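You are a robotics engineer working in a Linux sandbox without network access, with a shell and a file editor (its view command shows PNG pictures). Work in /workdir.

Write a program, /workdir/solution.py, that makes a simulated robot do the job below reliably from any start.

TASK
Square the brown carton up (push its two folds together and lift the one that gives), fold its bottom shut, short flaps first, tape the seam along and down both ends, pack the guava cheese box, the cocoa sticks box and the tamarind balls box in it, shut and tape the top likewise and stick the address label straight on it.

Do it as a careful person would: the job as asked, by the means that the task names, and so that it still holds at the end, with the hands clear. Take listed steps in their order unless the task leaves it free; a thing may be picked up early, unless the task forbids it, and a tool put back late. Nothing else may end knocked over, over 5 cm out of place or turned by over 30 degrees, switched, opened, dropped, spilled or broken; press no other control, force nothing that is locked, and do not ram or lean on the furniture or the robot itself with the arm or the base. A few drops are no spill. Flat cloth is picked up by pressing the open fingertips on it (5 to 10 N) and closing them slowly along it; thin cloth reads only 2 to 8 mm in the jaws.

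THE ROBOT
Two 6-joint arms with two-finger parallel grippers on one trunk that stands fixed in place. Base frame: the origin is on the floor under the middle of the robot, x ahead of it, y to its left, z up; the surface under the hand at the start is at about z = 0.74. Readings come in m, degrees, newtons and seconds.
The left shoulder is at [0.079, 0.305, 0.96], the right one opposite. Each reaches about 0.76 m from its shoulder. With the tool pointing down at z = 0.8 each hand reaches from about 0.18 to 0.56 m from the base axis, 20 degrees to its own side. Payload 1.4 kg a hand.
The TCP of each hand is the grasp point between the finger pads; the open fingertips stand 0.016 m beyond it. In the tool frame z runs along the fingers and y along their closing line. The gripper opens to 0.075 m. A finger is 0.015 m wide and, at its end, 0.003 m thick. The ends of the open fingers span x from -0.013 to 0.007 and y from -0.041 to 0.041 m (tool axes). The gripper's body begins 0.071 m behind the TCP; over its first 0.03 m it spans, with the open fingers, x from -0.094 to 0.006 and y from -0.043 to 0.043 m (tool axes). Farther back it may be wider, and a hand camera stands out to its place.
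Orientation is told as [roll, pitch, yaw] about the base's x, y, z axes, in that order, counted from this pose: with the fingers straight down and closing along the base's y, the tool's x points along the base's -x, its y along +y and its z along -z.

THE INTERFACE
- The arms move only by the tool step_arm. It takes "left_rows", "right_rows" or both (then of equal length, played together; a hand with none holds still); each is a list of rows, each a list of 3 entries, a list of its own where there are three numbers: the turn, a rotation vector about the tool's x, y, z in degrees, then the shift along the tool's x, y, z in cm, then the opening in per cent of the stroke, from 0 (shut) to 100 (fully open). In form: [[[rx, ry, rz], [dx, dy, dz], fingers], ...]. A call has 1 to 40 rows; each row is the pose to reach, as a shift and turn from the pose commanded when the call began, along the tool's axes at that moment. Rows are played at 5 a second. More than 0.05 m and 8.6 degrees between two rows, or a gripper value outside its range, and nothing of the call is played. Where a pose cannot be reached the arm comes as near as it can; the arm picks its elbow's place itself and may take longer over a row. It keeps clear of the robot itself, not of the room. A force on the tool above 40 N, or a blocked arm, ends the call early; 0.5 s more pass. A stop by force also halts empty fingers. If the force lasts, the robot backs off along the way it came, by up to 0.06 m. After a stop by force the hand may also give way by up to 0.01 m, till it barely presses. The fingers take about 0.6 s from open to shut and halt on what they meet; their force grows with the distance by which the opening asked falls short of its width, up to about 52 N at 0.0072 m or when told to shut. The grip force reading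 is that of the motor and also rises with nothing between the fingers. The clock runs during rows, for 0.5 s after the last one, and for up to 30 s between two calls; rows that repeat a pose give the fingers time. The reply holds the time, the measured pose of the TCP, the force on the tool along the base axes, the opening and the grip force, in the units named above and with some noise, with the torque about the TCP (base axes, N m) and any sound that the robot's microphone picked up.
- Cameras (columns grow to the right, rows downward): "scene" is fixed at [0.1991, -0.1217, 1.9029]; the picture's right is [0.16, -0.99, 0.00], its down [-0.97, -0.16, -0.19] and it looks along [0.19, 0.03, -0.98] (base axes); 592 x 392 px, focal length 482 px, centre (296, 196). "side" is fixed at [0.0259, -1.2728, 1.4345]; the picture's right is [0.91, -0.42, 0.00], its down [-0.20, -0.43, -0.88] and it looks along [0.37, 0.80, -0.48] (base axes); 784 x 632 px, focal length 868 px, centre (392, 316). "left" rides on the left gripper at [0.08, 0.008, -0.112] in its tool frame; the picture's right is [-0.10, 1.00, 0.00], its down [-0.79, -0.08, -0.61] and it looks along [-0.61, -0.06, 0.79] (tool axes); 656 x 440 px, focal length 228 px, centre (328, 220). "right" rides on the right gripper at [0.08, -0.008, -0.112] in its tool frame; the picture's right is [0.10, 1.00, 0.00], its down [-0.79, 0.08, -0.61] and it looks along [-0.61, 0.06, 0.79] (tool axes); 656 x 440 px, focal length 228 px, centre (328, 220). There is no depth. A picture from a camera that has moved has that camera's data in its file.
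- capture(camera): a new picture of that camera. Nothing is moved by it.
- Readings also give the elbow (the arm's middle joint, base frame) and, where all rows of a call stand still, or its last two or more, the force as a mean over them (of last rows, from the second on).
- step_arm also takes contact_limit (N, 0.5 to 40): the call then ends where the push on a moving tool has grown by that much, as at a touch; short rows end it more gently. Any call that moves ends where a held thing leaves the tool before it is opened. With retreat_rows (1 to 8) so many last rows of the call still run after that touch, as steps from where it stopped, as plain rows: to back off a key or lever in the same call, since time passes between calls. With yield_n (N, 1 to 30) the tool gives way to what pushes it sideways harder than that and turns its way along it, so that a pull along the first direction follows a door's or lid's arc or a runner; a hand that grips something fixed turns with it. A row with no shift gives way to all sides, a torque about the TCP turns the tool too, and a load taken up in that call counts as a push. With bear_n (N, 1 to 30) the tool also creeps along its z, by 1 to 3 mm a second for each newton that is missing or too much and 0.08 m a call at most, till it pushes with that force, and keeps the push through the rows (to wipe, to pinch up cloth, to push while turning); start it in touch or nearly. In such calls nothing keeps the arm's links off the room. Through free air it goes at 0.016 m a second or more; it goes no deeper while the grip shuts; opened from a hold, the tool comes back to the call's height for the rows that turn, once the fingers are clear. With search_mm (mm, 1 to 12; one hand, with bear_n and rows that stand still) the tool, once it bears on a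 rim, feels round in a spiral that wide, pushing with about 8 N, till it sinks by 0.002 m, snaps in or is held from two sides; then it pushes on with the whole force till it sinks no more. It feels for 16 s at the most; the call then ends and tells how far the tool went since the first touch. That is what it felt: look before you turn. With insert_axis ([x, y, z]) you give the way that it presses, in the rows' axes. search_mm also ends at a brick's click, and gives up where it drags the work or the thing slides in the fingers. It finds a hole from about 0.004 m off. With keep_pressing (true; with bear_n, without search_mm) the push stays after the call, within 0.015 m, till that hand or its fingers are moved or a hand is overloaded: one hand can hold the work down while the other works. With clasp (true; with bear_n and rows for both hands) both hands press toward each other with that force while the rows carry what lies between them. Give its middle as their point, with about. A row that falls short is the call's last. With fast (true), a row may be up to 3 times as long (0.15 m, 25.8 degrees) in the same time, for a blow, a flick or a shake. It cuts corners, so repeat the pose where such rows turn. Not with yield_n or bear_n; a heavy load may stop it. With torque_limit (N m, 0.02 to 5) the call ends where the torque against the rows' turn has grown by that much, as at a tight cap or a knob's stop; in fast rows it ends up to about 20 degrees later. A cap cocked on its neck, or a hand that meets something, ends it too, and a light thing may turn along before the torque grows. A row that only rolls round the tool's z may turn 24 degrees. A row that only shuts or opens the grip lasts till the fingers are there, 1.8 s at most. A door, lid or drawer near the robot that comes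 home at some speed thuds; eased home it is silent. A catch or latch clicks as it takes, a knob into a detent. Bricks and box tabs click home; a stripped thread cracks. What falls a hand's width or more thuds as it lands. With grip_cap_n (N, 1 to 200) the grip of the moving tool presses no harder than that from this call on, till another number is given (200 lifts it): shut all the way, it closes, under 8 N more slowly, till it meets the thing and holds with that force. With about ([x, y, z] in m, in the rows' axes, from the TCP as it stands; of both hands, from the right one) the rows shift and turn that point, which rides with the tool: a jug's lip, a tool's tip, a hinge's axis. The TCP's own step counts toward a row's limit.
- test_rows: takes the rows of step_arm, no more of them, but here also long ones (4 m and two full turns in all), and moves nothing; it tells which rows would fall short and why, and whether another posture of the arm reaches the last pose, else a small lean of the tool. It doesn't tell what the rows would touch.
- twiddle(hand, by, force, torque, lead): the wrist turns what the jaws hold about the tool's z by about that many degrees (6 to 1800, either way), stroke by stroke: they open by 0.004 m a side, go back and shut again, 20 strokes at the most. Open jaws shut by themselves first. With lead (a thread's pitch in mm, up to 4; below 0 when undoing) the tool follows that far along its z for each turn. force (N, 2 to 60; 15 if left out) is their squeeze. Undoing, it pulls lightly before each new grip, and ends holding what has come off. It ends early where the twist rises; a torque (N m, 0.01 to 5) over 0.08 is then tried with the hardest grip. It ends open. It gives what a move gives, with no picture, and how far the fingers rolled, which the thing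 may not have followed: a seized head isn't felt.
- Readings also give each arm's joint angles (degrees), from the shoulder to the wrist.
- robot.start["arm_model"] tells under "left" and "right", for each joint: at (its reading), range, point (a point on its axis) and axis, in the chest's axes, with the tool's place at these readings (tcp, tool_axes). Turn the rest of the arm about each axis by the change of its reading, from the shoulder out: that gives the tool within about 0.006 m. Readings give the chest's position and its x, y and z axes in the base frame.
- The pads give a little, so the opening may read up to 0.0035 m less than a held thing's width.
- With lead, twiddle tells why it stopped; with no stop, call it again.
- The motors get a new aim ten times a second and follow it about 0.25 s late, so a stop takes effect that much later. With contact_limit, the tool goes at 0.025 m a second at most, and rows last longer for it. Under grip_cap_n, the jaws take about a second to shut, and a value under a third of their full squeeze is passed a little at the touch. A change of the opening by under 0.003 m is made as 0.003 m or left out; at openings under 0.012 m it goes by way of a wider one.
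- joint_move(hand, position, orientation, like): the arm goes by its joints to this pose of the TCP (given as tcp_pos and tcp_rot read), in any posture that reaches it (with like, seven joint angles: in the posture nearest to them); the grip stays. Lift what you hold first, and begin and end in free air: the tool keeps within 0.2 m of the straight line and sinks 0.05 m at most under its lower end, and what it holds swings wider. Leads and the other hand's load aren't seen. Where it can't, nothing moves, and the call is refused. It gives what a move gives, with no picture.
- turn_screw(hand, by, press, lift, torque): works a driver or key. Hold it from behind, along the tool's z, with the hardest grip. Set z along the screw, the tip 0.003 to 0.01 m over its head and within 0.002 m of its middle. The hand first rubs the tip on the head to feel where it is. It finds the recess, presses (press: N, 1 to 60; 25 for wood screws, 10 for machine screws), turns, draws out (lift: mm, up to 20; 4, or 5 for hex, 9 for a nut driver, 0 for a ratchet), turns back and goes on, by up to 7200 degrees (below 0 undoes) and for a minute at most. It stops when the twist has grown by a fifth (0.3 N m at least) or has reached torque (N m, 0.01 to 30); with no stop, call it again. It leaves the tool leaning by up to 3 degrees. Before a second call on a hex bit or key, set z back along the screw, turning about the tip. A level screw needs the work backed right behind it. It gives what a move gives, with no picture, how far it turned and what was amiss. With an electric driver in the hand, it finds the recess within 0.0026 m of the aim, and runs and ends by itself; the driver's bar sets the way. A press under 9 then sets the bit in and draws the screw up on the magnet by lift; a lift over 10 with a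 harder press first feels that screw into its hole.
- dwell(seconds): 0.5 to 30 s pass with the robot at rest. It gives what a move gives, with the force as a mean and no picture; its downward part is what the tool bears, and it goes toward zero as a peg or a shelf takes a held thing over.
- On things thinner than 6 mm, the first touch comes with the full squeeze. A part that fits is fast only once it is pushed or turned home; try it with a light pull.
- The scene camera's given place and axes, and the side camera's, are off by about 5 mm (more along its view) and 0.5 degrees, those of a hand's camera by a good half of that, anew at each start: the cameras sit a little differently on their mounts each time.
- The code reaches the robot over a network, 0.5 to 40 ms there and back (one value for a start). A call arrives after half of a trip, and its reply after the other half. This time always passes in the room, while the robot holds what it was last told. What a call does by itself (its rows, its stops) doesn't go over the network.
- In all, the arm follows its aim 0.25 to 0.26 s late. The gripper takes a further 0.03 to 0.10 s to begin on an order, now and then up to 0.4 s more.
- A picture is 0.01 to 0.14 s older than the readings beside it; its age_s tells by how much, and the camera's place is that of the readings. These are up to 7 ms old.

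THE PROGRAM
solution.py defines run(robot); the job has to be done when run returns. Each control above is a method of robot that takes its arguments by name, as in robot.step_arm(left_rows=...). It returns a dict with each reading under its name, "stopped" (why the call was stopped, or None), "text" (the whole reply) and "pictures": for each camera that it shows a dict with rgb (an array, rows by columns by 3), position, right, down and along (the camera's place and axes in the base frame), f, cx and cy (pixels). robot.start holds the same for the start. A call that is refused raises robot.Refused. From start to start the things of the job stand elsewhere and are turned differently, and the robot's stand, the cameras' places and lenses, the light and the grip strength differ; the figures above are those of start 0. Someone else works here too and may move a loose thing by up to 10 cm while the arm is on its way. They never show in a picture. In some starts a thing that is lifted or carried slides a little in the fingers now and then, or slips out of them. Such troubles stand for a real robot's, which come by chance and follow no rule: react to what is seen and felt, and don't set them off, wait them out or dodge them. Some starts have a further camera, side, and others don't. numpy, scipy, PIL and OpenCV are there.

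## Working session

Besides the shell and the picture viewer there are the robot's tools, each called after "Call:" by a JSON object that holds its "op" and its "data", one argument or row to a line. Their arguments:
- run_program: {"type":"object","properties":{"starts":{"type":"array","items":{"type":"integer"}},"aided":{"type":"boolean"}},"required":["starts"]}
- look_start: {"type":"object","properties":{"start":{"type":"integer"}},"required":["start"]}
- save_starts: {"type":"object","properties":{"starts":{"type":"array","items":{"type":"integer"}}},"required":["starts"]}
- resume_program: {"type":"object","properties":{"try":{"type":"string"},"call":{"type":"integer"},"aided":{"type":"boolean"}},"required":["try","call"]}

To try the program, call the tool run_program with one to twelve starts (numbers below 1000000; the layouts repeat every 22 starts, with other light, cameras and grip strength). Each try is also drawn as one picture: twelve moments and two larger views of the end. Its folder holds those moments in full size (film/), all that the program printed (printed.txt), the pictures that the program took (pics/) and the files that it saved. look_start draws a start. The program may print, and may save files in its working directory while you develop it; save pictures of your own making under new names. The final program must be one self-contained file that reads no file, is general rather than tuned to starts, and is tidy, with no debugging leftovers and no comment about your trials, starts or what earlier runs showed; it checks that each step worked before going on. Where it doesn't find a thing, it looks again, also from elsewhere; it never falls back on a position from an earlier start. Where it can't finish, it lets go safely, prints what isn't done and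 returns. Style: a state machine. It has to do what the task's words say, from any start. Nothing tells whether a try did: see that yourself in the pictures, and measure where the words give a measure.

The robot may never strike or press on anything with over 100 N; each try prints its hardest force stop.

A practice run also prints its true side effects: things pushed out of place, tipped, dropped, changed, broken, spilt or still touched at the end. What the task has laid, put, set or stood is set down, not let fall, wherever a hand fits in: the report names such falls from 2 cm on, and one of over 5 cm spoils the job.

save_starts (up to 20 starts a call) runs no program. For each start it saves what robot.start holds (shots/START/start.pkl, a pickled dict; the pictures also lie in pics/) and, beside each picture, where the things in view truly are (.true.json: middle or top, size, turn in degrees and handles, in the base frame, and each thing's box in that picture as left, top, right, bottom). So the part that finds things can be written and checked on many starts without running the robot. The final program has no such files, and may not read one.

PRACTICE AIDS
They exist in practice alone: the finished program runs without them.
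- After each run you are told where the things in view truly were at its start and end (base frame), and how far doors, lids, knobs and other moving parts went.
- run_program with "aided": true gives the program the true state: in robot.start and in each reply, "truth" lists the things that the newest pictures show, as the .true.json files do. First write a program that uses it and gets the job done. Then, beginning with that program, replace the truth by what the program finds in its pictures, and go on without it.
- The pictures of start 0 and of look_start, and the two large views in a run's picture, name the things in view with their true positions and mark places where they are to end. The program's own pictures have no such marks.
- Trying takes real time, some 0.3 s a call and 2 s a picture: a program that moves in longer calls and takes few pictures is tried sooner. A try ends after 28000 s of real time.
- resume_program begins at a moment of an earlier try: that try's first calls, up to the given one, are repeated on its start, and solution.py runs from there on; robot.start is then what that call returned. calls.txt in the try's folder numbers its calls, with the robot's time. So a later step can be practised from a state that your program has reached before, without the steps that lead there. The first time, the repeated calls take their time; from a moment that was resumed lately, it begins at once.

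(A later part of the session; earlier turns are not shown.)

Call:
{"op": "run_program", "data": {
  "starts": [68,69,71,72,73,75,78,79,82,83,87,98],
  "aided": true
}}

```text
start 68: the program ran to its end; ended at 1404 s after 937 calls; force stops 0; side effects: none; picture: runs/144_start68/film.png
truly, at the start (base frame, m): brown carton middle [0.399, -0.11, 0.742], turned -3.0 degrees; guava cheese box middle [0.344, 0.06, 0.756], turned 5.0 degrees; brown carton inside top [0.397, -0.154, 0.813], turned -3.0 degrees; cocoa sticks box middle [0.426, 0.144, 0.758], turned -18.0 degrees; tamarind balls box middle [0.479, 0.315, 0.759], turned 31.0 degrees; address label middle [0.589, 0.226, 0.815], turned -120.0 degrees; brown carton left wall middle [0.364, -0.107, 0.748], turned to 2.0 degrees (shut 90.0, open 0.0); brown carton left bottom flap middle [0.359, -0.19, 0.748], turned to 0.0 degrees (shut 90.0, open 0.0); brown carton front bottom flap middle [0.394, -0.196, 0.742], turned to 0.0 degrees (shut 90.0, open 0.0); brown carton left top flap middle [0.369, -0.025, 0.748], turned to 0.0 degrees (shut 90.0, open 0.0); brown carton front top flap middle [0.405, -0.023, 0.742], turned to 0.0 degrees (shut 90.0, open 0.0); brown carton back wall middle [0.539, -0.118, 0.751], turned to 178.0 degrees (shut 90.0, open 0.0); brown carton back bottom flap middle [0.534, -0.204, 0.751], turned to 0.0 degrees (shut 90.0, open 0.0); brown carton back top flap middle [0.544, -0.032, 0.751], turned to 0.0 degrees (shut 90.0, open 0.0); brown carton right bottom flap middle [0.569, -0.202, 0.744], turned to -0.0 degrees (shut 90.0, open 0.0); brown carton right top flap middle [0.579, -0.038, 0.744], turned to -0.0 degrees (shut 90.0, open 0.0)
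truly, at the end (base frame, m): brown carton middle [0.346, -0.109, 0.792], turned 91.0 degrees; guava cheese box middle [0.408, -0.163, 0.763], turned 178.0 degrees; cocoa sticks box middle [0.417, -0.046, 0.765], turned 4.0 degrees; tamarind balls box middle [0.4, -0.102, 0.762], turned 3.0 degrees; address label middle [0.386, -0.107, 0.845], turned -177.0 degrees; red tape gun middle [0.549, -0.468, 0.769], turned 8.0 degrees
truly, parts that move: brown carton left wall turns from 90 (shut) to 0 (open) degrees: 2 at the start, 2 to 135 on the way, 89.9 at the end; brown carton left bottom flap turns from 90 (shut) to 0 (open) degrees: 0 at the start, 0 to 94.9 on the way, 89.7 at the end; brown carton front bottom flap turns from 90 (shut) to 0 (open) degrees: 0 at the start, 0 to 90.4 on the way, 90 at the end; brown carton left top flap turns from 90 (shut) to 0 (open) degrees: 0 at the start, 0 to 97.2 on the way, 90 at the end; brown carton front top flap turns from 90 (shut) to 0 (open) degrees: 0 at the start, -8.9 to 90.3 on the way, 90.3 at the end; brown carton back wall turns from 90 (shut) to 0 (open) degrees: 178 at the start, 45 to 178 on the way, 90.1 at the end; brown carton back bottom flap turns from 90 (shut) to 0 (open) degrees: 0 at the start, -2.6 to 90.3 on the way, 90 at the end; brown carton back top flap turns from 90 (shut) to 0 (open) degrees: 0 at the start, -3 to 90.4 on the way, 90.3 at the end

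start 69: the program ran to its end; ended at 1220 s after 776 calls; force stops 0; side effects: none; picture: runs/144_start69/film.png
truly, at the start (base frame, m): brown carton middle [0.505, -0.149, 0.742], turned -78.0 degrees; guava cheese box middle [0.475, 0.258, 0.756], turned -82.0 degrees; brown carton inside top [0.461, -0.158, 0.813], turned -78.0 degrees; cocoa sticks box middle [0.666, 0.059, 0.758], turned -1.0 degrees; tamarind balls box middle [0.498, 0.073, 0.759], turned -19.0 degrees; address label middle [0.684, 0.173, 0.815], turned -79.0 degrees; brown carton left bottom flap middle [0.417, -0.132, 0.748], turned to 0.0 degrees (shut 90.0, open 0.0); brown carton front bottom flap middle [0.421, -0.167, 0.742], turned to 0.0 degrees (shut 90.0, open 0.0); brown carton left wall middle [0.498, -0.114, 0.748], turned to 2.0 degrees (shut 90.0, open 0.0); brown carton back bottom flap middle [0.451, -0.304, 0.751], turned to 0.0 degrees (shut 90.0, open 0.0); brown carton right bottom flap middle [0.462, -0.337, 0.744], turned to -0.0 degrees (shut 90.0, open 0.0); brown carton back wall middle [0.535, -0.285, 0.751], turned to 178.0 degrees (shut 90.0, open 0.0); brown carton left top flap middle [0.578, -0.097, 0.748], turned to 0.0 degrees (shut 90.0, open 0.0); brown carton right wall middle [0.543, -0.32, 0.744], turned to 2.0 degrees (shut 90.0, open 0.0); brown carton front top flap middle [0.589, -0.13, 0.742], turned to 0.0 degrees (shut 90.0, open 0.0); brown carton back top flap middle [0.619, -0.267, 0.751], turned to 0.0 degrees (shut 90.0, open 0.0)
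truly, at the end (base frame, m): brown carton middle [0.357, -0.109, 0.792], turned 91.0 degrees; guava cheese box middle [0.42, -0.105, 0.759], turned 2.0 degrees; brown carton inside top [0.429, -0.107, 0.748], turned 91.0 degrees; cocoa sticks box middle [0.426, -0.165, 0.765], turned 179.0 degrees; tamarind balls box middle [0.407, -0.052, 0.766], turned 4.0 degrees; address label middle [0.393, -0.109, 0.845], turned -178.0 degrees; red tape gun middle [0.509, -0.489, 0.769], turned 4.0 degrees
truly, parts that move: brown carton left bottom flap turns from 90 (shut) to 0 (open) degrees: 0 at the start, 0 to 94.9 on the way, 89.7 at the end; brown carton front bottom flap turns from 90 (shut) to 0 (open) degrees: 0 at the start, 0 to 90.3 on the way, 90 at the end; brown carton left wall turns from 90 (shut) to 0 (open) degrees: 2 at the start, 2 to 135 on the way, 89.2 at the end; brown carton back bottom flap turns from 90 (shut) to 0 (open) degrees: 0 at the start, -3.2 to 90.3 on the way, 90 at the end; brown carton right bottom flap turns from 90 (shut) to 0 (open) degrees: -0 at the start, -0 to 98.5 on the way, 89.7 at the end; brown carton back wall turns from 90 (shut) to 0 (open) degrees: 178 at the start, 45 to 178 on the way, 90.8 at the end; brown carton left top flap turns from 90 (shut) to 0 (open) degrees: 0 at the start, 0 to 92.3 on the way, 90 at the end; brown carton right wall turns from 90 (shut) to 0 (open) degrees: 2 at the start, 2 to 135 on the way, 89.2 at the end

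start 71: the program ran to its end; ended at 1154 s after 740 calls; force stops 0; side effects: none; picture: runs/144_start71/film.png
truly, at the start (base frame, m): brown carton middle [0.435, -0.235, 0.742], turned -100.0 degrees; guava cheese box middle [0.403, 0.15, 0.756], turned -50.0 degrees; brown carton inside top [0.391, -0.227, 0.813], turned -100.0 degrees; cocoa sticks box middle [0.559, 0.014, 0.758], turned 168.0 degrees; tamarind balls box middle [0.393, 0.037, 0.759], turned 136.0 degrees; address label middle [0.562, 0.139, 0.815], turned -94.0 degrees; brown carton left bottom flap middle [0.361, -0.185, 0.748], turned to 0.0 degrees (shut 90.0, open 0.0); brown carton front bottom flap middle [0.35, -0.219, 0.742], turned to 0.0 degrees (shut 90.0, open 0.0); brown carton left wall middle [0.442, -0.2, 0.748], turned to 2.0 degrees (shut 90.0, open 0.0); brown carton back bottom flap middle [0.325, -0.357, 0.751], turned to 0.0 degrees (shut 90.0, open 0.0); brown carton back wall middle [0.41, -0.372, 0.751], turned to 178.0 degrees (shut 90.0, open 0.0); brown carton right bottom flap middle [0.322, -0.392, 0.744], turned to -0.0 degrees (shut 90.0, open 0.0); brown carton left top flap middle [0.523, -0.215, 0.748], turned to 0.0 degrees (shut 90.0, open 0.0); brown carton front top flap middle [0.52, -0.25, 0.742], turned to 0.0 degrees (shut 90.0, open 0.0); brown carton right wall middle [0.404, -0.407, 0.744], turned to 2.0 degrees (shut 90.0, open 0.0); brown carton back top flap middle [0.495, -0.388, 0.751], turned to 0.0 degrees (shut 90.0, open 0.0)
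truly, at the end (base frame, m): brown carton middle [0.356, -0.109, 0.792], turned 90.0 degrees; guava cheese box middle [0.418, -0.053, 0.763], turned 3.0 degrees; brown carton inside top [0.427, -0.109, 0.748], turned 90.0 degrees; cocoa sticks box middle [0.425, -0.109, 0.761], turned 179.0 degrees; tamarind balls box middle [0.41, -0.168, 0.766], turned -2.0 degrees; address label middle [0.392, -0.106, 0.845], turned -179.0 degrees; red tape gun middle [0.544, -0.575, 0.769], turned -6.0 degrees
truly, parts that move: brown carton left bottom flap turns from 90 (shut) to 0 (open) degrees: 0 at the start, 0 to 94.9 on the way, 89.7 at the end; brown carton front bottom flap turns from 90 (shut) to 0 (open) degrees: 0 at the start, 0 to 90.4 on the way, 90 at the end; brown carton left wall turns from 90 (shut) to 0 (open) degrees: 2 at the start, 2 to 135 on the way, 90.3 at the end; brown carton back bottom flap turns from 90 (shut) to 0 (open) degrees: 0 at the start, -2 to 90.3 on the way, 90 at the end; brown carton back wall turns from 90 (shut) to 0 (open) degrees: 178 at the start, 45 to 178 on the way, 89.7 at the end; brown carton right bottom flap turns from 90 (shut) to 0 (open) degrees: -0 at the start, -0 to 100.2 on the way, 89.7 at the end; brown carton left top flap turns from 90 (shut) to 0 (open) degrees: 0 at the start, 0 to 91.4 on the way, 90 at the end; brown carton front top flap turns from 90 (shut) to 0 (open) degrees: 0 at the start, -3.2 to 90.4 on the way, 90.3 at the end

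start 72: the program ran to its end; ended at 1204 s after 763 calls; force stops 0; side effects: none; picture: runs/144_start72/film.png
truly, at the start (base frame, m): brown carton middle [0.443, -0.206, 0.742], turned -103.0 degrees; guava cheese box middle [0.438, 0.205, 0.756], turned 118.0 degrees; brown carton inside top [0.399, -0.196, 0.813], turned -103.0 degrees; cocoa sticks box middle [0.478, 0.018, 0.758], turned -13.0 degrees; tamarind balls box middle [0.35, 0.073, 0.759], turned -85.0 degrees; address label middle [0.54, 0.129, 0.815], turned -82.0 degrees; brown carton front bottom flap middle [0.359, -0.186, 0.742], turned to 0.0 degrees (shut 90.0, open 0.0); brown carton left bottom flap middle [0.37, -0.153, 0.748], turned to 0.0 degrees (shut 90.0, open 0.0); brown carton back bottom flap middle [0.327, -0.322, 0.751], turned to 0.0 degrees (shut 90.0, open 0.0); brown carton left wall middle [0.451, -0.172, 0.748], turned to 2.0 degrees (shut 90.0, open 0.0); brown carton back wall middle [0.411, -0.342, 0.751], turned to 178.0 degrees (shut 90.0, open 0.0); brown carton right bottom flap middle [0.322, -0.357, 0.744], turned to -0.0 degrees (shut 90.0, open 0.0); brown carton right wall middle [0.403, -0.376, 0.744], turned to 2.0 degrees (shut 90.0, open 0.0); brown carton left top flap middle [0.531, -0.19, 0.748], turned to 0.0 degrees (shut 90.0, open 0.0); brown carton front top flap middle [0.527, -0.225, 0.742], turned to 0.0 degrees (shut 90.0, open 0.0); brown carton back top flap middle [0.495, -0.362, 0.751], turned to 0.0 degrees (shut 90.0, open 0.0)
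truly, at the end (base frame, m): brown carton middle [0.348, -0.111, 0.792], turned 90.0 degrees; guava cheese box middle [0.408, -0.107, 0.759], turned -178.0 degrees; brown carton inside top [0.42, -0.11, 0.748], turned 90.0 degrees; cocoa sticks box middle [0.421, -0.05, 0.765], turned 2.0 degrees; tamarind balls box middle [0.399, -0.165, 0.766], turned -2.0 degrees; address label middle [0.388, -0.107, 0.845], turned -178.0 degrees; red tape gun middle [0.506, -0.585, 0.769], turned -9.0 degrees
truly, parts that move: brown carton front bottom flap turns from 90 (shut) to 0 (open) degrees: 0 at the start, 0 to 90.4 on the way, 90 at the end; brown carton left bottom flap turns from 90 (shut) to 0 (open) degrees: 0 at the start, 0 to 95.4 on the way, 89.7 at the end; brown carton back bottom flap turns from 90 (shut) to 0 (open) degrees: 0 at the start, -3.3 to 90.3 on the way, 90 at the end; brown carton left wall turns from 90 (shut) to 0 (open) degrees: 2 at the start, 2 to 135 on the way, 89.2 at the end; brown carton back wall turns from 90 (shut) to 0 (open) degrees: 178 at the start, 45 to 178 on the way, 90.8 at the end; brown carton right bottom flap turns from 90 (shut) to 0 (open) degrees: -0 at the start, -0 to 100.9 on the way, 89.7 at the end; brown carton right wall turns from 90 (shut) to 0 (open) degrees: 2 at the start, 2 to 135 on the way, 89.2 at the end; brown carton left top flap turns from 90 (shut) to 0 (open) degrees: 0 at the start, 0 to 98.6 on the way, 90 at the end

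start 73: the program ran to its end; ended at 1218 s after 768 calls; force stops 0; side effects: none; picture: runs/144_start73/film.png
truly, at the start (base frame, m): brown carton middle [0.358, -0.254, 0.742], turned -71.0 degrees; guava cheese box middle [0.328, 0.146, 0.756], turned 42.0 degrees; brown carton inside top [0.316, -0.268, 0.813], turned -71.0 degrees; cocoa sticks box middle [0.367, -0.074, 0.758], turned -3.0 degrees; tamarind balls box middle [0.31, 0.013, 0.759], turned 91.0 degrees; address label middle [0.493, 0.088, 0.815], turned -68.0 degrees; brown carton left bottom flap middle [0.268, -0.247, 0.748], turned to 0.0 degrees (shut 90.0, open 0.0); brown carton front bottom flap middle [0.276, -0.282, 0.742], turned to 0.0 degrees (shut 90.0, open 0.0); brown carton left wall middle [0.346, -0.221, 0.748], turned to 2.0 degrees (shut 90.0, open 0.0); brown carton back bottom flap middle [0.321, -0.414, 0.751], turned to 0.0 degrees (shut 90.0, open 0.0); brown carton back wall middle [0.403, -0.386, 0.751], turned to 178.0 degrees (shut 90.0, open 0.0); brown carton left top flap middle [0.424, -0.194, 0.748], turned to 0.0 degrees (shut 90.0, open 0.0); brown carton right bottom flap middle [0.336, -0.446, 0.744], turned to -0.0 degrees (shut 90.0, open 0.0); brown carton front top flap middle [0.44, -0.226, 0.742], turned to 0.0 degrees (shut 90.0, open 0.0); brown carton right wall middle [0.414, -0.42, 0.744], turned to 2.0 degrees (shut 90.0, open 0.0); brown carton back top flap middle [0.485, -0.359, 0.751], turned to 0.0 degrees (shut 90.0, open 0.0)
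truly, at the end (base frame, m): brown carton middle [0.349, -0.113, 0.792], turned 95.0 degrees; cocoa sticks box middle [0.415, -0.107, 0.761], turned 3.0 degrees; address label middle [0.493, 0.088, 0.815], turned -68.0 degrees; red tape gun middle [0.555, -0.571, 0.769], turned 88.0 degrees
truly, parts that move: brown carton left bottom flap turns from 90 (shut) to 0 (open) degrees: 0 at the start, 0 to 95.1 on the way, 89.7 at the end; brown carton front bottom flap turns from 90 (shut) to 0 (open) degrees: 0 at the start, 0 to 90.4 on the way, 90 at the end; brown carton left wall turns from 90 (shut) to 0 (open) degrees: 2 at the start, 2 to 135 on the way, 89.7 at the end; brown carton back bottom flap turns from 90 (shut) to 0 (open) degrees: 0 at the start, -2.3 to 90.3 on the way, 90 at the end; brown carton back wall turns from 90 (shut) to 0 (open) degrees: 178 at the start, 45 to 178 on the way, 90.3 at the end; brown carton left top flap turns from 90 (shut) to 0 (open) degrees: 0 at the start, 0 to 89.6 on the way, 86.6 at the end; brown carton right bottom flap turns from 90 (shut) to 0 (open) degrees: -0 at the start, -0 to 96.8 on the way, 89.7 at the end; brown carton front top flap turns from 90 (shut) to 0 (open) degrees: 0 at the start, -9.1 to 89.2 on the way, 47.1 at the end

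start 75: the program ran to its end; ended at 1237 s after 799 calls; force stops 0; side effects: none; picture: runs/144_start75/film.png
truly, at the start (base frame, m): brown carton middle [0.376, -0.155, 0.742], turned -66.0 degrees; guava cheese box middle [0.503, 0.315, 0.756], turned -63.0 degrees; brown carton inside top [0.335, -0.173, 0.813], turned -66.0 degrees; cocoa sticks box middle [0.562, 0.018, 0.758], turned 149.0 degrees; tamarind balls box middle [0.306, 0.098, 0.759], turned -104.0 degrees; address label middle [0.537, 0.18, 0.815], turned -87.0 degrees; brown carton front bottom flap middle [0.297, -0.19, 0.742], turned to 0.0 degrees (shut 90.0, open 0.0); brown carton left bottom flap middle [0.286, -0.157, 0.748], turned to 0.0 degrees (shut 90.0, open 0.0); brown carton left wall middle [0.362, -0.123, 0.748], turned to 2.0 degrees (shut 90.0, open 0.0); brown carton back bottom flap middle [0.354, -0.318, 0.751], turned to 0.0 degrees (shut 90.0, open 0.0); brown carton back wall middle [0.433, -0.283, 0.751], turned to 178.0 degrees (shut 90.0, open 0.0); brown carton left top flap middle [0.437, -0.089, 0.748], turned to 0.0 degrees (shut 90.0, open 0.0); brown carton front top flap middle [0.455, -0.12, 0.742], turned to 0.0 degrees (shut 90.0, open 0.0); brown carton right bottom flap middle [0.372, -0.349, 0.744], turned to -0.0 degrees (shut 90.0, open 0.0); brown carton right wall middle [0.447, -0.315, 0.744], turned to 2.0 degrees (shut 90.0, open 0.0); brown carton back top flap middle [0.512, -0.248, 0.751], turned to 0.0 degrees (shut 90.0, open 0.0)
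truly, at the end (base frame, m): brown carton middle [0.35, -0.106, 0.792], turned 91.0 degrees; guava cheese box middle [0.402, -0.101, 0.759], turned 0.0 degrees; address label middle [0.386, -0.098, 0.845], turned -178.0 degrees; red tape gun middle [0.518, -0.445, 0.769], turned 14.0 degrees
truly, parts that move: brown carton front bottom flap turns from 90 (shut) to 0 (open) degrees: 0 at the start, 0 to 90.4 on the way, 90 at the end; brown carton left bottom flap turns from 90 (shut) to 0 (open) degrees: 0 at the start, 0 to 92.1 on the way, 89.7 at the end; brown carton left wall turns from 90 (shut) to 0 (open) degrees: 2 at the start, 2 to 135 on the way, 89.9 at the end; brown carton back bottom flap turns from 90 (shut) to 0 (open) degrees: 0 at the start, -1.7 to 90.3 on the way, 90 at the end; brown carton back wall turns from 90 (shut) to 0 (open) degrees: 178 at the start, 45 to 178 on the way, 90.1 at the end; brown carton left top flap turns from 90 (shut) to 0 (open) degrees: 0 at the start, 0 to 92.5 on the way, 90 at the end; brown carton front top flap turns from 90 (shut) to 0 (open) degrees: 0 at the start, -3.6 to 90.4 on the way, 90.3 at the end; brown carton right bottom flap turns from 90 (shut) to 0 (open) degrees: -0 at the start, -0 to 95.8 on the way, 89.7 at the end

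start 78: the program ran to its end; ended at 1304 s after 859 calls; force stops 0; side effects: none; picture: runs/144_start78/film.png
truly, at the start (base frame, m): brown carton middle [0.428, -0.217, 0.742], turned 172.0 degrees; guava cheese box middle [0.274, 0.069, 0.756], turned 112.0 degrees; brown carton inside top [0.434, -0.173, 0.813], turned 172.0 degrees; cocoa sticks box middle [0.53, 0.043, 0.758], turned -110.0 degrees; tamarind balls box middle [0.401, 0.091, 0.759], turned -72.0 degrees; address label middle [0.47, 0.216, 0.815], turned -74.0 degrees; brown carton back wall middle [0.289, -0.197, 0.751], turned to 178.0 degrees (shut 90.0, open 0.0); brown carton back top flap middle [0.277, -0.283, 0.751], turned to 0.0 degrees (shut 90.0, open 0.0); brown carton right top flap middle [0.243, -0.274, 0.744], turned to -0.0 degrees (shut 90.0, open 0.0); brown carton back bottom flap middle [0.302, -0.112, 0.751], turned to 0.0 degrees (shut 90.0, open 0.0); brown carton front top flap middle [0.416, -0.303, 0.742], turned to 0.0 degrees (shut 90.0, open 0.0); brown carton left wall middle [0.463, -0.222, 0.748], turned to 2.0 degrees (shut 90.0, open 0.0); brown carton left top flap middle [0.451, -0.304, 0.748], turned to 0.0 degrees (shut 90.0, open 0.0); brown carton front bottom flap middle [0.44, -0.132, 0.742], turned to 0.0 degrees (shut 90.0, open 0.0); brown carton left bottom flap middle [0.474, -0.14, 0.748], turned to 0.0 degrees (shut 90.0, open 0.0); label feeder middle [0.506, 0.227, 0.777], turned -74.0 degrees
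truly, at the end (base frame, m): brown carton middle [0.355, -0.105, 0.792], turned 91.0 degrees; guava cheese box middle [0.415, -0.16, 0.763], turned -1.0 degrees; brown carton inside top [0.426, -0.103, 0.748], turned 91.0 degrees; cocoa sticks box middle [0.423, -0.102, 0.761], turned -179.0 degrees; tamarind balls box middle [0.406, -0.05, 0.766], turned 3.0 degrees; address label middle [0.393, -0.097, 0.845], turned -178.0 degrees; red tape gun middle [0.407, -0.516, 0.769], turned -7.0 degrees
truly, parts that move: brown carton back wall turns from 90 (shut) to 0 (open) degrees: 178 at the start, 45 to 178 on the way, 90.1 at the end; brown carton back top flap turns from 90 (shut) to 0 (open) degrees: 0 at the start, -2.6 to 90.3 on the way, 90.2 at the end; brown carton right top flap turns from 90 (shut) to 0 (open) degrees: -0 at the start, -0 to 91.4 on the way, 90 at the end; brown carton back bottom flap turns from 90 (shut) to 0 (open) degrees: 0 at the start, -3.1 to 90.3 on the way, 90 at the end; brown carton front top flap turns from 90 (shut) to 0 (open) degrees: 0 at the start, -4.1 to 90.3 on the way, 90.3 at the end; brown carton left wall turns from 90 (shut) to 0 (open) degrees: 2 at the start, 2 to 135 on the way, 89.9 at the end; brown carton left top flap turns from 90 (shut) to 0 (open) degrees: 0 at the start, 0 to 96.8 on the way, 90 at the end; brown carton front bottom flap turns from 90 (shut) to 0 (open) degrees: 0 at the start, 0 to 90.4 on the way, 90 at the end

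start 79: the program ran to its end; ended at 1199 s after 755 calls; force stops 0; side effects: none; picture: runs/144_start79/film.png
truly, at the start (base frame, m): brown carton middle [0.295, -0.156, 0.742], turned -86.0 degrees; guava cheese box middle [0.229, 0.1, 0.756], turned -96.0 degrees; brown carton inside top [0.25, -0.16, 0.813], turned -86.0 degrees; cocoa sticks box middle [0.52, 0.011, 0.758], turned 7.0 degrees; tamarind balls box middle [0.325, 0.048, 0.759], turned -153.0 degrees; address label middle [0.329, 0.195, 0.815], turned -65.0 degrees; brown carton back top flap middle [0.391, -0.29, 0.751], turned to 0.0 degrees (shut 90.0, open 0.0); brown carton front top flap middle [0.381, -0.15, 0.742], turned to 0.0 degrees (shut 90.0, open 0.0); brown carton back wall middle [0.305, -0.296, 0.751], turned to 178.0 degrees (shut 90.0, open 0.0); brown carton left top flap middle [0.375, -0.116, 0.748], turned to 0.0 degrees (shut 90.0, open 0.0); brown carton left wall middle [0.292, -0.121, 0.748], turned to 2.0 degrees (shut 90.0, open 0.0); brown carton right top flap middle [0.389, -0.325, 0.744], turned to -0.0 degrees (shut 90.0, open 0.0); brown carton right wall middle [0.307, -0.331, 0.744], turned to 2.0 degrees (shut 90.0, open 0.0); label feeder middle [0.363, 0.211, 0.777], turned -65.0 degrees; brown carton back bottom flap middle [0.219, -0.302, 0.751], turned to 0.0 degrees (shut 90.0, open 0.0); brown carton front bottom flap middle [0.209, -0.162, 0.742], turned to 0.0 degrees (shut 90.0, open 0.0)
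truly, at the end (base frame, m): brown carton middle [0.347, -0.111, 0.792], turned 91.0 degrees; guava cheese box middle [0.409, -0.167, 0.763], turned 178.0 degrees; brown carton inside top [0.419, -0.11, 0.748], turned 91.0 degrees; cocoa sticks box middle [0.419, -0.109, 0.761], turned -178.0 degrees; tamarind balls box middle [0.401, -0.056, 0.766], turned 3.0 degrees; address label middle [0.384, -0.107, 0.845], turned -178.0 degrees; red tape gun middle [0.389, -0.541, 0.769], turned 15.0 degrees
truly, parts that move: brown carton back top flap turns from 90 (shut) to 0 (open) degrees: 0 at the start, -1.8 to 90.3 on the way, 90.3 at the end; brown carton front top flap turns from 90 (shut) to 0 (open) degrees: 0 at the start, -3.4 to 90.4 on the way, 90.3 at the end; brown carton back wall turns from 90 (shut) to 0 (open) degrees: 178 at the start, 45 to 178 on the way, 90.3 at the end; brown carton left top flap turns from 90 (shut) to 0 (open) degrees: 0 at the start, 0 to 95.3 on the way, 90 at the end; brown carton left wall turns from 90 (shut) to 0 (open) degrees: 2 at the start, 2 to 135 on the way, 89.7 at the end; brown carton right top flap turns from 90 (shut) to 0 (open) degrees: -0 at the start, -0 to 92.5 on the way, 90 at the end; brown carton right wall turns from 90 (shut) to 0 (open) degrees: 2 at the start, 2 to 135 on the way, 89.7 at the end; brown carton back bottom flap turns from 90 (shut) to 0 (open) degrees: 0 at the start, -3 to 90.3 on the way, 90 at the end

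start 82: the program ran to its end; ended at 1296 s after 857 calls; force stops 0; side effects: none; picture: runs/144_start82/film.png
truly, at the start (base frame, m): guava cheese box middle [0.27, 0.143, 0.756], turned 119.0 degrees; brown carton inside top [0.491, -0.139, 0.813], turned -172.0 degrees; cocoa sticks box middle [0.549, 0.016, 0.758], turned 34.0 degrees; tamarind balls box middle [0.315, -0.01, 0.759], turned -165.0 degrees; address label middle [0.493, 0.14, 0.815], turned -90.0 degrees; brown carton back wall middle [0.359, -0.203, 0.751], turned to 178.0 degrees (shut 90.0, open 0.0); brown carton right wall middle [0.324, -0.208, 0.744], turned to 2.0 degrees (shut 90.0, open 0.0); brown carton back bottom flap middle [0.347, -0.118, 0.751], turned to 0.0 degrees (shut 90.0, open 0.0); brown carton back top flap middle [0.371, -0.289, 0.751], turned to 0.0 degrees (shut 90.0, open 0.0); brown carton right bottom flap middle [0.312, -0.127, 0.744], turned to -0.0 degrees (shut 90.0, open 0.0); brown carton right top flap middle [0.336, -0.29, 0.744], turned to -0.0 degrees (shut 90.0, open 0.0); brown carton front bottom flap middle [0.485, -0.098, 0.742], turned to 0.0 degrees (shut 90.0, open 0.0); brown carton front top flap middle [0.509, -0.269, 0.742], turned to 0.0 degrees (shut 90.0, open 0.0); brown carton left wall middle [0.532, -0.179, 0.748], turned to 2.0 degrees (shut 90.0, open 0.0); brown carton left bottom flap middle [0.52, -0.097, 0.748], turned to 0.0 degrees (shut 90.0, open 0.0); brown carton left top flap middle [0.544, -0.26, 0.748], turned to 0.0 degrees (shut 90.0, open 0.0)
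truly, at the end (base frame, m): brown carton middle [0.355, -0.102, 0.792], turned 91.0 degrees; guava cheese box middle [0.416, -0.044, 0.763], turned -175.0 degrees; cocoa sticks box middle [0.424, -0.1, 0.761], turned 0.0 degrees; address label middle [0.388, -0.091, 0.845], turned -174.0 degrees; red tape gun middle [0.454, -0.544, 0.769], turned 10.0 degrees
truly, parts that move: brown carton back wall turns from 90 (shut) to 0 (open) degrees: 178 at the start, 45 to 178 on the way, 90.3 at the end; brown carton right wall turns from 90 (shut) to 0 (open) degrees: 2 at the start, 2 to 135 on the way, 89.7 at the end; brown carton back bottom flap turns from 90 (shut) to 0 (open) degrees: 0 at the start, -2.5 to 90.3 on the way, 90 at the end; brown carton back top flap turns from 90 (shut) to 0 (open) degrees: 0 at the start, -2.5 to 90.3 on the way, 90.2 at the end; brown carton right bottom flap turns from 90 (shut) to 0 (open) degrees: -0 at the start, -0 to 98.8 on the way, 89.7 at the end; brown carton right top flap turns from 90 (shut) to 0 (open) degrees: -0 at the start, -0 to 95.9 on the way, 90 at the end; brown carton front bottom flap turns from 90 (shut) to 0 (open) degrees: 0 at the start, 0 to 90.4 on the way, 90 at the end; brown carton front top flap turns from 90 (shut) to 0 (open) degrees: 0 at the start, -2.8 to 90.3 on the way, 90.3 at the end

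start 83: the program ran to its end; ended at 1301 s after 857 calls; force stops 0; side effects: none; picture: runs/144_start83/film.png
truly, at the start (base frame, m): brown carton middle [0.389, -0.111, 0.742], turned -64.0 degrees; guava cheese box middle [0.254, 0.234, 0.756], turned -88.0 degrees; brown carton inside top [0.349, -0.131, 0.813], turned -64.0 degrees; cocoa sticks box middle [0.453, 0.109, 0.758], turned -4.0 degrees; tamarind balls box middle [0.217, 0.085, 0.759], turned 129.0 degrees; address label middle [0.396, 0.215, 0.815], turned -75.0 degrees; brown carton left bottom flap middle [0.3, -0.116, 0.748], turned to 0.0 degrees (shut 90.0, open 0.0); brown carton front bottom flap middle [0.311, -0.149, 0.742], turned to 0.0 degrees (shut 90.0, open 0.0); brown carton left wall middle [0.374, -0.08, 0.748], turned to 2.0 degrees (shut 90.0, open 0.0); brown carton back bottom flap middle [0.372, -0.275, 0.751], turned to 0.0 degrees (shut 90.0, open 0.0); brown carton left top flap middle [0.448, -0.044, 0.748], turned to 0.0 degrees (shut 90.0, open 0.0); brown carton front top flap middle [0.467, -0.074, 0.742], turned to 0.0 degrees (shut 90.0, open 0.0); brown carton back wall middle [0.45, -0.237, 0.751], turned to 178.0 degrees (shut 90.0, open 0.0); label feeder middle [0.432, 0.225, 0.777], turned -75.0 degrees; brown carton right bottom flap middle [0.391, -0.305, 0.744], turned to -0.0 degrees (shut 90.0, open 0.0); brown carton right wall middle [0.465, -0.269, 0.744], turned to 2.0 degrees (shut 90.0, open 0.0)
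truly, at the end (base frame, m): brown carton middle [0.35, -0.108, 0.792], turned 91.0 degrees; guava cheese box middle [0.41, -0.106, 0.759], turned 2.0 degrees; brown carton inside top [0.422, -0.106, 0.748], turned 91.0 degrees; cocoa sticks box middle [0.414, -0.046, 0.765], turned 3.0 degrees; tamarind balls box middle [0.404, -0.165, 0.766], turned 180.0 degrees; address label middle [0.386, -0.098, 0.845], turned -178.0 degrees; red tape gun middle [0.303, -0.509, 0.769], turned -6.0 degrees
truly, parts that move: brown carton left bottom flap turns from 90 (shut) to 0 (open) degrees: 0 at the start, 0 to 94.8 on the way, 89.7 at the end; brown carton front bottom flap turns from 90 (shut) to 0 (open) degrees: 0 at the start, 0 to 90.4 on the way, 90 at the end; brown carton left wall turns from 90 (shut) to 0 (open) degrees: 2 at the start, 2 to 135 on the way, 89.9 at the end; brown carton back bottom flap turns from 90 (shut) to 0 (open) degrees: 0 at the start, -1.3 to 90.3 on the way, 90 at the end; brown carton left top flap turns from 90 (shut) to 0 (open) degrees: 0 at the start, 0 to 98.2 on the way, 90 at the end; brown carton front top flap turns from 90 (shut) to 0 (open) degrees: 0 at the start, -9.8 to 90.3 on the way, 90.3 at the end; brown carton back wall turns from 90 (shut) to 0 (open) degrees: 178 at the start, 45 to 178 on the way, 90.1 at the end; brown carton right bottom flap turns from 90 (shut) to 0 (open) degrees: -0 at the start, -0 to 96.9 on the way, 89.7 at the end

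start 87: the program ran to its end; ended at 1262 s after 786 calls; force stops 0; side effects: none; picture: runs/144_start87/film.png
truly, at the start (base frame, m): guava cheese box middle [0.38, 0.028, 0.756], turned 83.0 degrees; brown carton inside top [0.423, -0.23, 0.813], turned -124.0 degrees; cocoa sticks box middle [0.522, -0.036, 0.758], turned 163.0 degrees; tamarind balls box middle [0.335, 0.164, 0.759], turned -99.0 degrees; address label middle [0.487, 0.126, 0.815], turned -76.0 degrees; brown carton back bottom flap middle [0.309, -0.322, 0.751], turned to 0.0 degrees (shut 90.0, open 0.0); brown carton back wall middle [0.38, -0.371, 0.751], turned to 178.0 degrees (shut 90.0, open 0.0); brown carton right bottom flap middle [0.292, -0.353, 0.744], turned to -0.0 degrees (shut 90.0, open 0.0); brown carton front bottom flap middle [0.388, -0.207, 0.742], turned to 0.0 degrees (shut 90.0, open 0.0); brown carton right wall middle [0.36, -0.4, 0.744], turned to 2.0 degrees (shut 90.0, open 0.0); brown carton left bottom flap middle [0.411, -0.18, 0.748], turned to 0.0 degrees (shut 90.0, open 0.0); brown carton left wall middle [0.479, -0.226, 0.748], turned to 2.0 degrees (shut 90.0, open 0.0); brown carton back top flap middle [0.451, -0.42, 0.751], turned to 0.0 degrees (shut 90.0, open 0.0); brown carton right top flap middle [0.428, -0.446, 0.744], turned to -0.0 degrees (shut 90.0, open 0.0); brown carton front top flap middle [0.531, -0.304, 0.742], turned to 0.0 degrees (shut 90.0, open 0.0); label feeder middle [0.524, 0.135, 0.777], turned -76.0 degrees
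truly, at the end (base frame, m): brown carton middle [0.366, -0.166, 0.792], turned 90.0 degrees; guava cheese box middle [0.428, -0.11, 0.763], turned 3.0 degrees; brown carton inside top [0.438, -0.166, 0.748], turned 90.0 degrees; cocoa sticks box middle [0.437, -0.164, 0.761], turned -180.0 degrees; tamarind balls box middle [0.416, -0.222, 0.766], turned 178.0 degrees; address label middle [0.404, -0.161, 0.845], turned -178.0 degrees; red tape gun middle [0.446, -0.586, 0.769], turned 23.0 degrees
truly, parts that move: brown carton back bottom flap turns from 90 (shut) to 0 (open) degrees: 0 at the start, -2.4 to 90.3 on the way, 90 at the end; brown carton back wall turns from 90 (shut) to 0 (open) degrees: 178 at the start, 45 to 178 on the way, 90.7 at the end; brown carton right bottom flap turns from 90 (shut) to 0 (open) degrees: -0 at the start, -0 to 101.5 on the way, 89.7 at the end; brown carton front bottom flap turns from 90 (shut) to 0 (open) degrees: 0 at the start, 0 to 90.4 on the way, 90 at the end; brown carton right wall turns from 90 (shut) to 0 (open) degrees: 2 at the start, 2 to 135 on the way, 89.3 at the end; brown carton left bottom flap turns from 90 (shut) to 0 (open) degrees: 0 at the start, 0 to 95.6 on the way, 89.7 at the end; brown carton left wall turns from 90 (shut) to 0 (open) degrees: 2 at the start, 2 to 135 on the way, 89.3 at the end; brown carton back top flap turns from 90 (shut) to 0 (open) degrees: 0 at the start, -1.9 to 90.3 on the way, 90.2 at the end

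start 98: the program ran to its end; ended at 1227 s after 778 calls; force stops 0; side effects: none; picture: runs/144_start98/film.png
truly, at the start (base frame, m): brown carton middle [0.503, -0.135, 0.742], turned -98.0 degrees; guava cheese box middle [0.367, 0.151, 0.756], turned -1.0 degrees; brown carton inside top [0.459, -0.129, 0.813], turned -98.0 degrees; cocoa sticks box middle [0.544, 0.039, 0.758], turned -3.0 degrees; tamarind balls box middle [0.49, 0.128, 0.759], turned -77.0 degrees; address label middle [0.571, 0.175, 0.815], turned -82.0 degrees; brown carton front bottom flap middle [0.418, -0.123, 0.742], turned to 0.0 degrees (shut 90.0, open 0.0); brown carton back bottom flap middle [0.399, -0.262, 0.751], turned to 0.0 degrees (shut 90.0, open 0.0); brown carton left bottom flap middle [0.426, -0.089, 0.748], turned to 0.0 degrees (shut 90.0, open 0.0); brown carton right bottom flap middle [0.398, -0.297, 0.744], turned to -0.0 degrees (shut 90.0, open 0.0); brown carton left wall middle [0.508, -0.1, 0.748], turned to 2.0 degrees (shut 90.0, open 0.0); brown carton back wall middle [0.484, -0.273, 0.751], turned to 178.0 degrees (shut 90.0, open 0.0); brown carton right wall middle [0.479, -0.308, 0.744], turned to 2.0 degrees (shut 90.0, open 0.0); brown carton left top flap middle [0.589, -0.111, 0.748], turned to 0.0 degrees (shut 90.0, open 0.0); brown carton front top flap middle [0.589, -0.146, 0.742], turned to 0.0 degrees (shut 90.0, open 0.0); brown carton back top flap middle [0.57, -0.285, 0.751], turned to 0.0 degrees (shut 90.0, open 0.0)
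truly, at the end (base frame, m): brown carton middle [0.366, -0.101, 0.792], turned 93.0 degrees; brown carton inside top [0.437, -0.098, 0.748], turned 93.0 degrees; cocoa sticks box middle [0.435, -0.04, 0.765], turned 5.0 degrees; tamarind balls box middle [0.413, -0.098, 0.762], turned 4.0 degrees; address label middle [0.403, -0.098, 0.845], turned -176.0 degrees; red tape gun middle [0.5, -0.456, 0.769], turned 20.0 degrees
truly, parts that move: brown carton front bottom flap turns from 90 (shut) to 0 (open) degrees: 0 at the start, 0 to 90.4 on the way, 90 at the end; brown carton back bottom flap turns from 90 (shut) to 0 (open) degrees: 0 at the start, -3.6 to 90.3 on the way, 90 at the end; brown carton left bottom flap turns from 90 (shut) to 0 (open) degrees: 0 at the start, 0 to 94.1 on the way, 89.7 at the end; brown carton right bottom flap turns from 90 (shut) to 0 (open) degrees: -0 at the start, -0 to 99.1 on the way, 89.7 at the end; brown carton left wall turns from 90 (shut) to 0 (open) degrees: 2 at the start, 2 to 135 on the way, 89.5 at the end; brown carton back wall turns from 90 (shut) to 0 (open) degrees: 178 at the start, 45 to 178 on the way, 90.5 at the end; brown carton right wall turns from 90 (shut) to 0 (open) degrees: 2 at the start, 2 to 135 on the way, 89.5 at the end; brown carton left top flap turns from 90 (shut) to 0 (open) degrees: 0 at the start, 0 to 94.5 on the way, 90 at the end
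```

```bash
cd /workdir; H=6 ./T
```

```text
== 68: Done. [937] t=1404 end, real 1918 cpu 142 
 again: the brown carton has moved
 again: the guava cheese box has moved
[387] t=609 put the tape gun down
 [395] tape .80 [.515 -.493] 43.1 | [.513 -.487 43]
[395] t=621 lay the carton on its end
 [400] brown .75 [.426 -.114] -84.7 | [.425 -.111 .862] -85.0 w89.8 b 90 90 90 90 top 0 -1 -0 2
 TROUBLE: the right hand missed the flap [lay_on_end:2141, tumble:2099, carry:2076, pinch:1366]
== 69: Done. [776] t=1220 end, real 1812 cpu 163 
 again: the tamarind balls box has moved
== 71: Done. [740] t=1154 end, real 1725 cpu 149 
== 72: Done. [763] t=1204 end, real 1808 cpu 165 
== 73:  [768] peek trouble None 95.0 w_ b _ _ _ [768] t=1216 end, real 1771 cpu 302 
 [47] label LOST .23 [.528 .104] -70.3 | 
 [47] guava LOST .22 [.324 .145] 42.1 | [.328 .146 42]
 [47] tamar LOST .21 [.307 .012] -97.9 | [.31 .013 91]
 [94] guava LOST .38 [.33 .142] 41.1 | [.328 .146 42]
 again: the tamarind balls box has moved
 [578] stopped in row 1 (left hand): the held thing left the tool
[0] t=0 survey the table
 TROUBLE: the label feeder is not to be seen [survey:1770]
 TROUBLE: the guava cheese box is not to be seen [survey:1770]
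 TROUBLE: the left hand has lost what it held [pack:2343, set_aside:2322, carry_box:1454, put_down:1425, close_in:1338, ]
 TROUBLE: the right hand has lost what it held [tape:2269, travel:1120, ]
 TROUBLE: there is no way to move the tape gun [tape:2261, move_gun:1870, slide_gun:1504, choose:1232]
 TROUBLE: there is no way to move the tape gun [tape:2261, move_gun:1870, slide_gun:1504, choose:1232]
== 75: Done. [799] t=1237 end, real 1785 cpu 145 
 [106] tape LOST .36 [.461 -.605] 29.7 | [.459 -.604 29]
 [514] stopped in row 6 (left hand): the held thing left the tool
 [73] cocoa .83 [.567 .02] -31.3 | [.562 .018 149]
 [89] cocoa .89 [.433 .16] -59.6 | [.425 .158 121]
 [93] tape .65 [.521 -.444] 14.5 | [.518 -.447 14]
 TROUBLE: there is no way to get a look [make_room:1848, move_gun:1870, slide_gun:1509, find:1303, face:1286, choose:1232]
 TROUBLE: the left hand has lost what it held [pack:2343, set_aside:2322, carry_box:1454, put_down:1424, travel:1120, ]
== 78: Done. [859] t=1304 end, real 1848 cpu 164 
== 79: Done. [755] t=1199 end, real 1755 cpu 135 
== 82: Done. [857] t=1296 end, real 1869 cpu 151 
 [522] stopped in row 7 (left hand): the held thing left the tool
 [500] brown .92 [.428 -.107] -89.5 | [.424 -.106 .792] 91.0 w89.7 b 90 90 _ 90 top 0 -1 14 1
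[506] t=786 pack the second box
 [513] guava .92 [.275 .142] -61.7 | [.27 .143 119]
 TROUBLE: the left hand has lost what it held [pack:2343, set_aside:2322, carry_box:1454, put_down:1424, travel:1120, ]
== 83: Done. [857] t=1302 end, real 1733 cpu 125 
 again: the tape gun has moved
== 87: Done. [786] t=1262 end, real 1892 cpu 181 
== 98: Done. [778] t=1227 end, real 1729 cpu 176 
```

```bash
cd /workdir; S=73 N=999 W=200 X="shape|swing" ./G 144 | head -24; echo ...; S=73 N=22 W=200 X="shape|swing" ./G 144; S=73 N=99 I="tape |roll" W=100 ./G 144; S=68 N=999 W=200 X="shape|swing" ./G 144 | grep -A8 TROUBLE; ls runs/144_start73/im/*p.png
```

```text
== runs/144_start73
[0] t=0 survey the table
 [47] label LOST .23 [.528 .104] -70.3 | 
 [47] guava LOST .22 [.324 .145] 42.1 | [.328 .146 42]
 [47] tamar LOST .21 [.307 .012] -97.9 | [.31 .013 91]
 TROUBLE: the label feeder is not to be seen ['survey:1770']
 [51] peek trouble None -71.0 w_ b _ _ -0 0 top _ _ _ _ l err [2 -2 3] r err [-4 -2 -9]
While trying to survey the table: the label feeder is not to be seen.
[51] t=79 survey the table
 [94] guava LOST .38 [.33 .142] 41.1 | [.328 .146 42]
 TROUBLE: the guava cheese box is not to be seen ['survey:1770']
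 [98] peek trouble None -71.0 w_ b _ _ -0 _ top _ _ _ _ l err [-6 -6 19] r err [2 -6 1]
While trying to survey the table: the guava cheese box is not to be seen.
[98] t=181 survey the table
 tape(-9,-7,-.3) addr(6,-8,-1.5) brow(-2,-7,-1.4) guav(7,-5,-1.9) coco(3,-5,-2.4) tama(5,-4,-.6)
[141] t=284 lay out the work
[141] t=284 make room
 [147] tamar .89 [.316 .009] -89.9 | [.31 .013 91]
 [163] tamar .86 [.29 .221] 30.4 | [.28 .224 -148]
 [167] cocoa .92 [.373 -.08] -3.9 | [.367 -.074 -3]
 [183] cocoa .92 [.43 .22] -60.8 | [.419 .227 -60]
[183] t=352 slide the flat carton into reach
 [188] brown .94 [.378 -.327] -72.4 | [.381 -.32 .746] -71.0 w2.0 b 0 0 _ 0 top 0 0 -0 0
 [195] brown .96 [.372 -.281] -72.2 | [.372 -.275 .746] -71.0 w2.0 b 0 0 _ 0 top 0 0 -0 0
...
== runs/144_start73
 again: the cocoa sticks box has been brought within reach
[662] t=1068 pack the third box
 [669] cocoa .88 [.329 .081] -29.1 | [.322 .086 -28]
 [680] brown .87 [.427 -.112] -88.7 | [.423 -.106 .792] 92.0 w89.8 b 90 90 90 _ top 1 -1 -0 1
[686] t=1103 fold the top shut
 [694] brown .76 [.425 -.113] -89.1 | [.423 -.105 .792] 92.0 w89.8 b 90 _ 90 _ top 1 -1 -0 1
 [705] brown .89 [.427 -.112] -89.0 | [.423 -.106 .792] 92.0 w_ b _ 90 90 90 top 83 -1 87 1
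 [738] brown .84 [.422 -.114] -87.7 | [.421 -.107 .792] 95.0 w89.7 b 90 90 90 _ top 87 47 86 43
[738] t=1186 tape the top
 [742] tape .82 [.459 -.614] 28.5 | [.467 -.606 30]
 [752] stopped in row 14 (right hand): the held thing left the tool; the commanded pose is now the measured one
 TROUBLE: the right hand has lost what it held ['tape:2269', 'travel:1120', 'move:1078', 'stepwise:71', 'move_together:1073', 'play:1053']
 [756] peek trouble [.421 -.107 .792] 95.0 w89.7 b 90 90 _ 90 top 87 47 86 43 l err [1 -2 1] r err [1 -0 2]
While trying to tape the top: the right hand has lost what it held.
[760] t=1216 tape the top
 TROUBLE: there is no way to move the tape gun ['tape:2261', 'move_gun:1870', 'slide_gun:1504', 'choose:1232']
 [764] peek trouble None 95.0 w_ b _ _ _ _ top _ _ _ _ l err [6 -1 -3] r err [1 0 -1]
While trying to tape the top: there is no way to move the tape gun.
[764] t=1216 tape the top
 TROUBLE: there is no way to move the tape gun ['tape:2261', 'move_gun:1870', 'slide_gun:1504', 'choose:1232']
 [768] peek trouble None 95.0 w_ b _ _ _ _ top _ _ _ _ l err [6 -1 -3] r err [1 0 -1]
[768] t=1216 end, real 1771 cpu 302
== runs/144_start73
[333] t=598 tape the bottom
 [337] tape .79 [.457 -.617] 28.9 | [.466 -.609 30]
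 [368] roll [-0 0 0] 3 of 2 seat -2 -1.0
 [389] roll [-0 0 -0] 9 of 8 seat -2 -.2
 [415] roll [-0 0 -3] 15 of 14 seat -1 .1
 [430] roll [-0 0 -3] 18 of 17 seat -1 .4
[435] t=726 put the tape gun down
 [443] tape .79 [.458 -.615] 28.5 | [.467 -.606 30]
[738] t=1186 tape the top
 [742] tape .82 [.459 -.614] 28.5 | [.467 -.606 30]
While trying to tape the top: the right hand has lost what it held.
[760] t=1216 tape the top
 TROUBLE: there is no way to move the tape gun ['tape:2261', 'move_gun:1870', 'slide_gun:1504', 'cho
While trying to tape the top: there is no way to move the tape gun.
[764] t=1216 tape the top
 TROUBLE: there is no way to move the tape gun ['tape:2261', 'move_gun:1870', 'slide_gun:1504', 'cho
 TROUBLE: the right hand missed the flap ['lay_on_end:2141', 'tumble:2099', 'carry:2076', 'pinch:1366']
 [446] peek trouble [.434 -.102 .861] -87.0 w89.8 b 90 90 90 90 top 0 -7 1 _ l err [11 8 1] r err [6 -7 -11]
While trying to lay the carton on its end: the right hand missed the flap.
[454] t=706 lay the carton on its end
 [459] brown .83 [.429 -.087] -96.2 | [.425 -.084 .861] -96.0 w_ b 90 90 90 90 top 0 -0 1 _
 again: the brown carton has moved
[459] t=718 lay the carton on its end
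 [463] brown .76 [.429 -.087] -96.5 | [.425 -.084 .861] -96.0 w89.8 b 90 90 90 90 top 0 -0 1 _
 [524] brown .92 [.423 -.129] 154.6 | [.417 -.125 .849] 154.0 w89.9 b 90 90 90 90 top 1 -2 2 2
runs/144_start73/im/0051p.png
runs/144_start73/im/0098p.png
runs/144_start73/im/0582p.png
runs/144_start73/im/0756p.png
runs/144_start73/im/0764p.png
runs/144_start73/im/0768p.png
```

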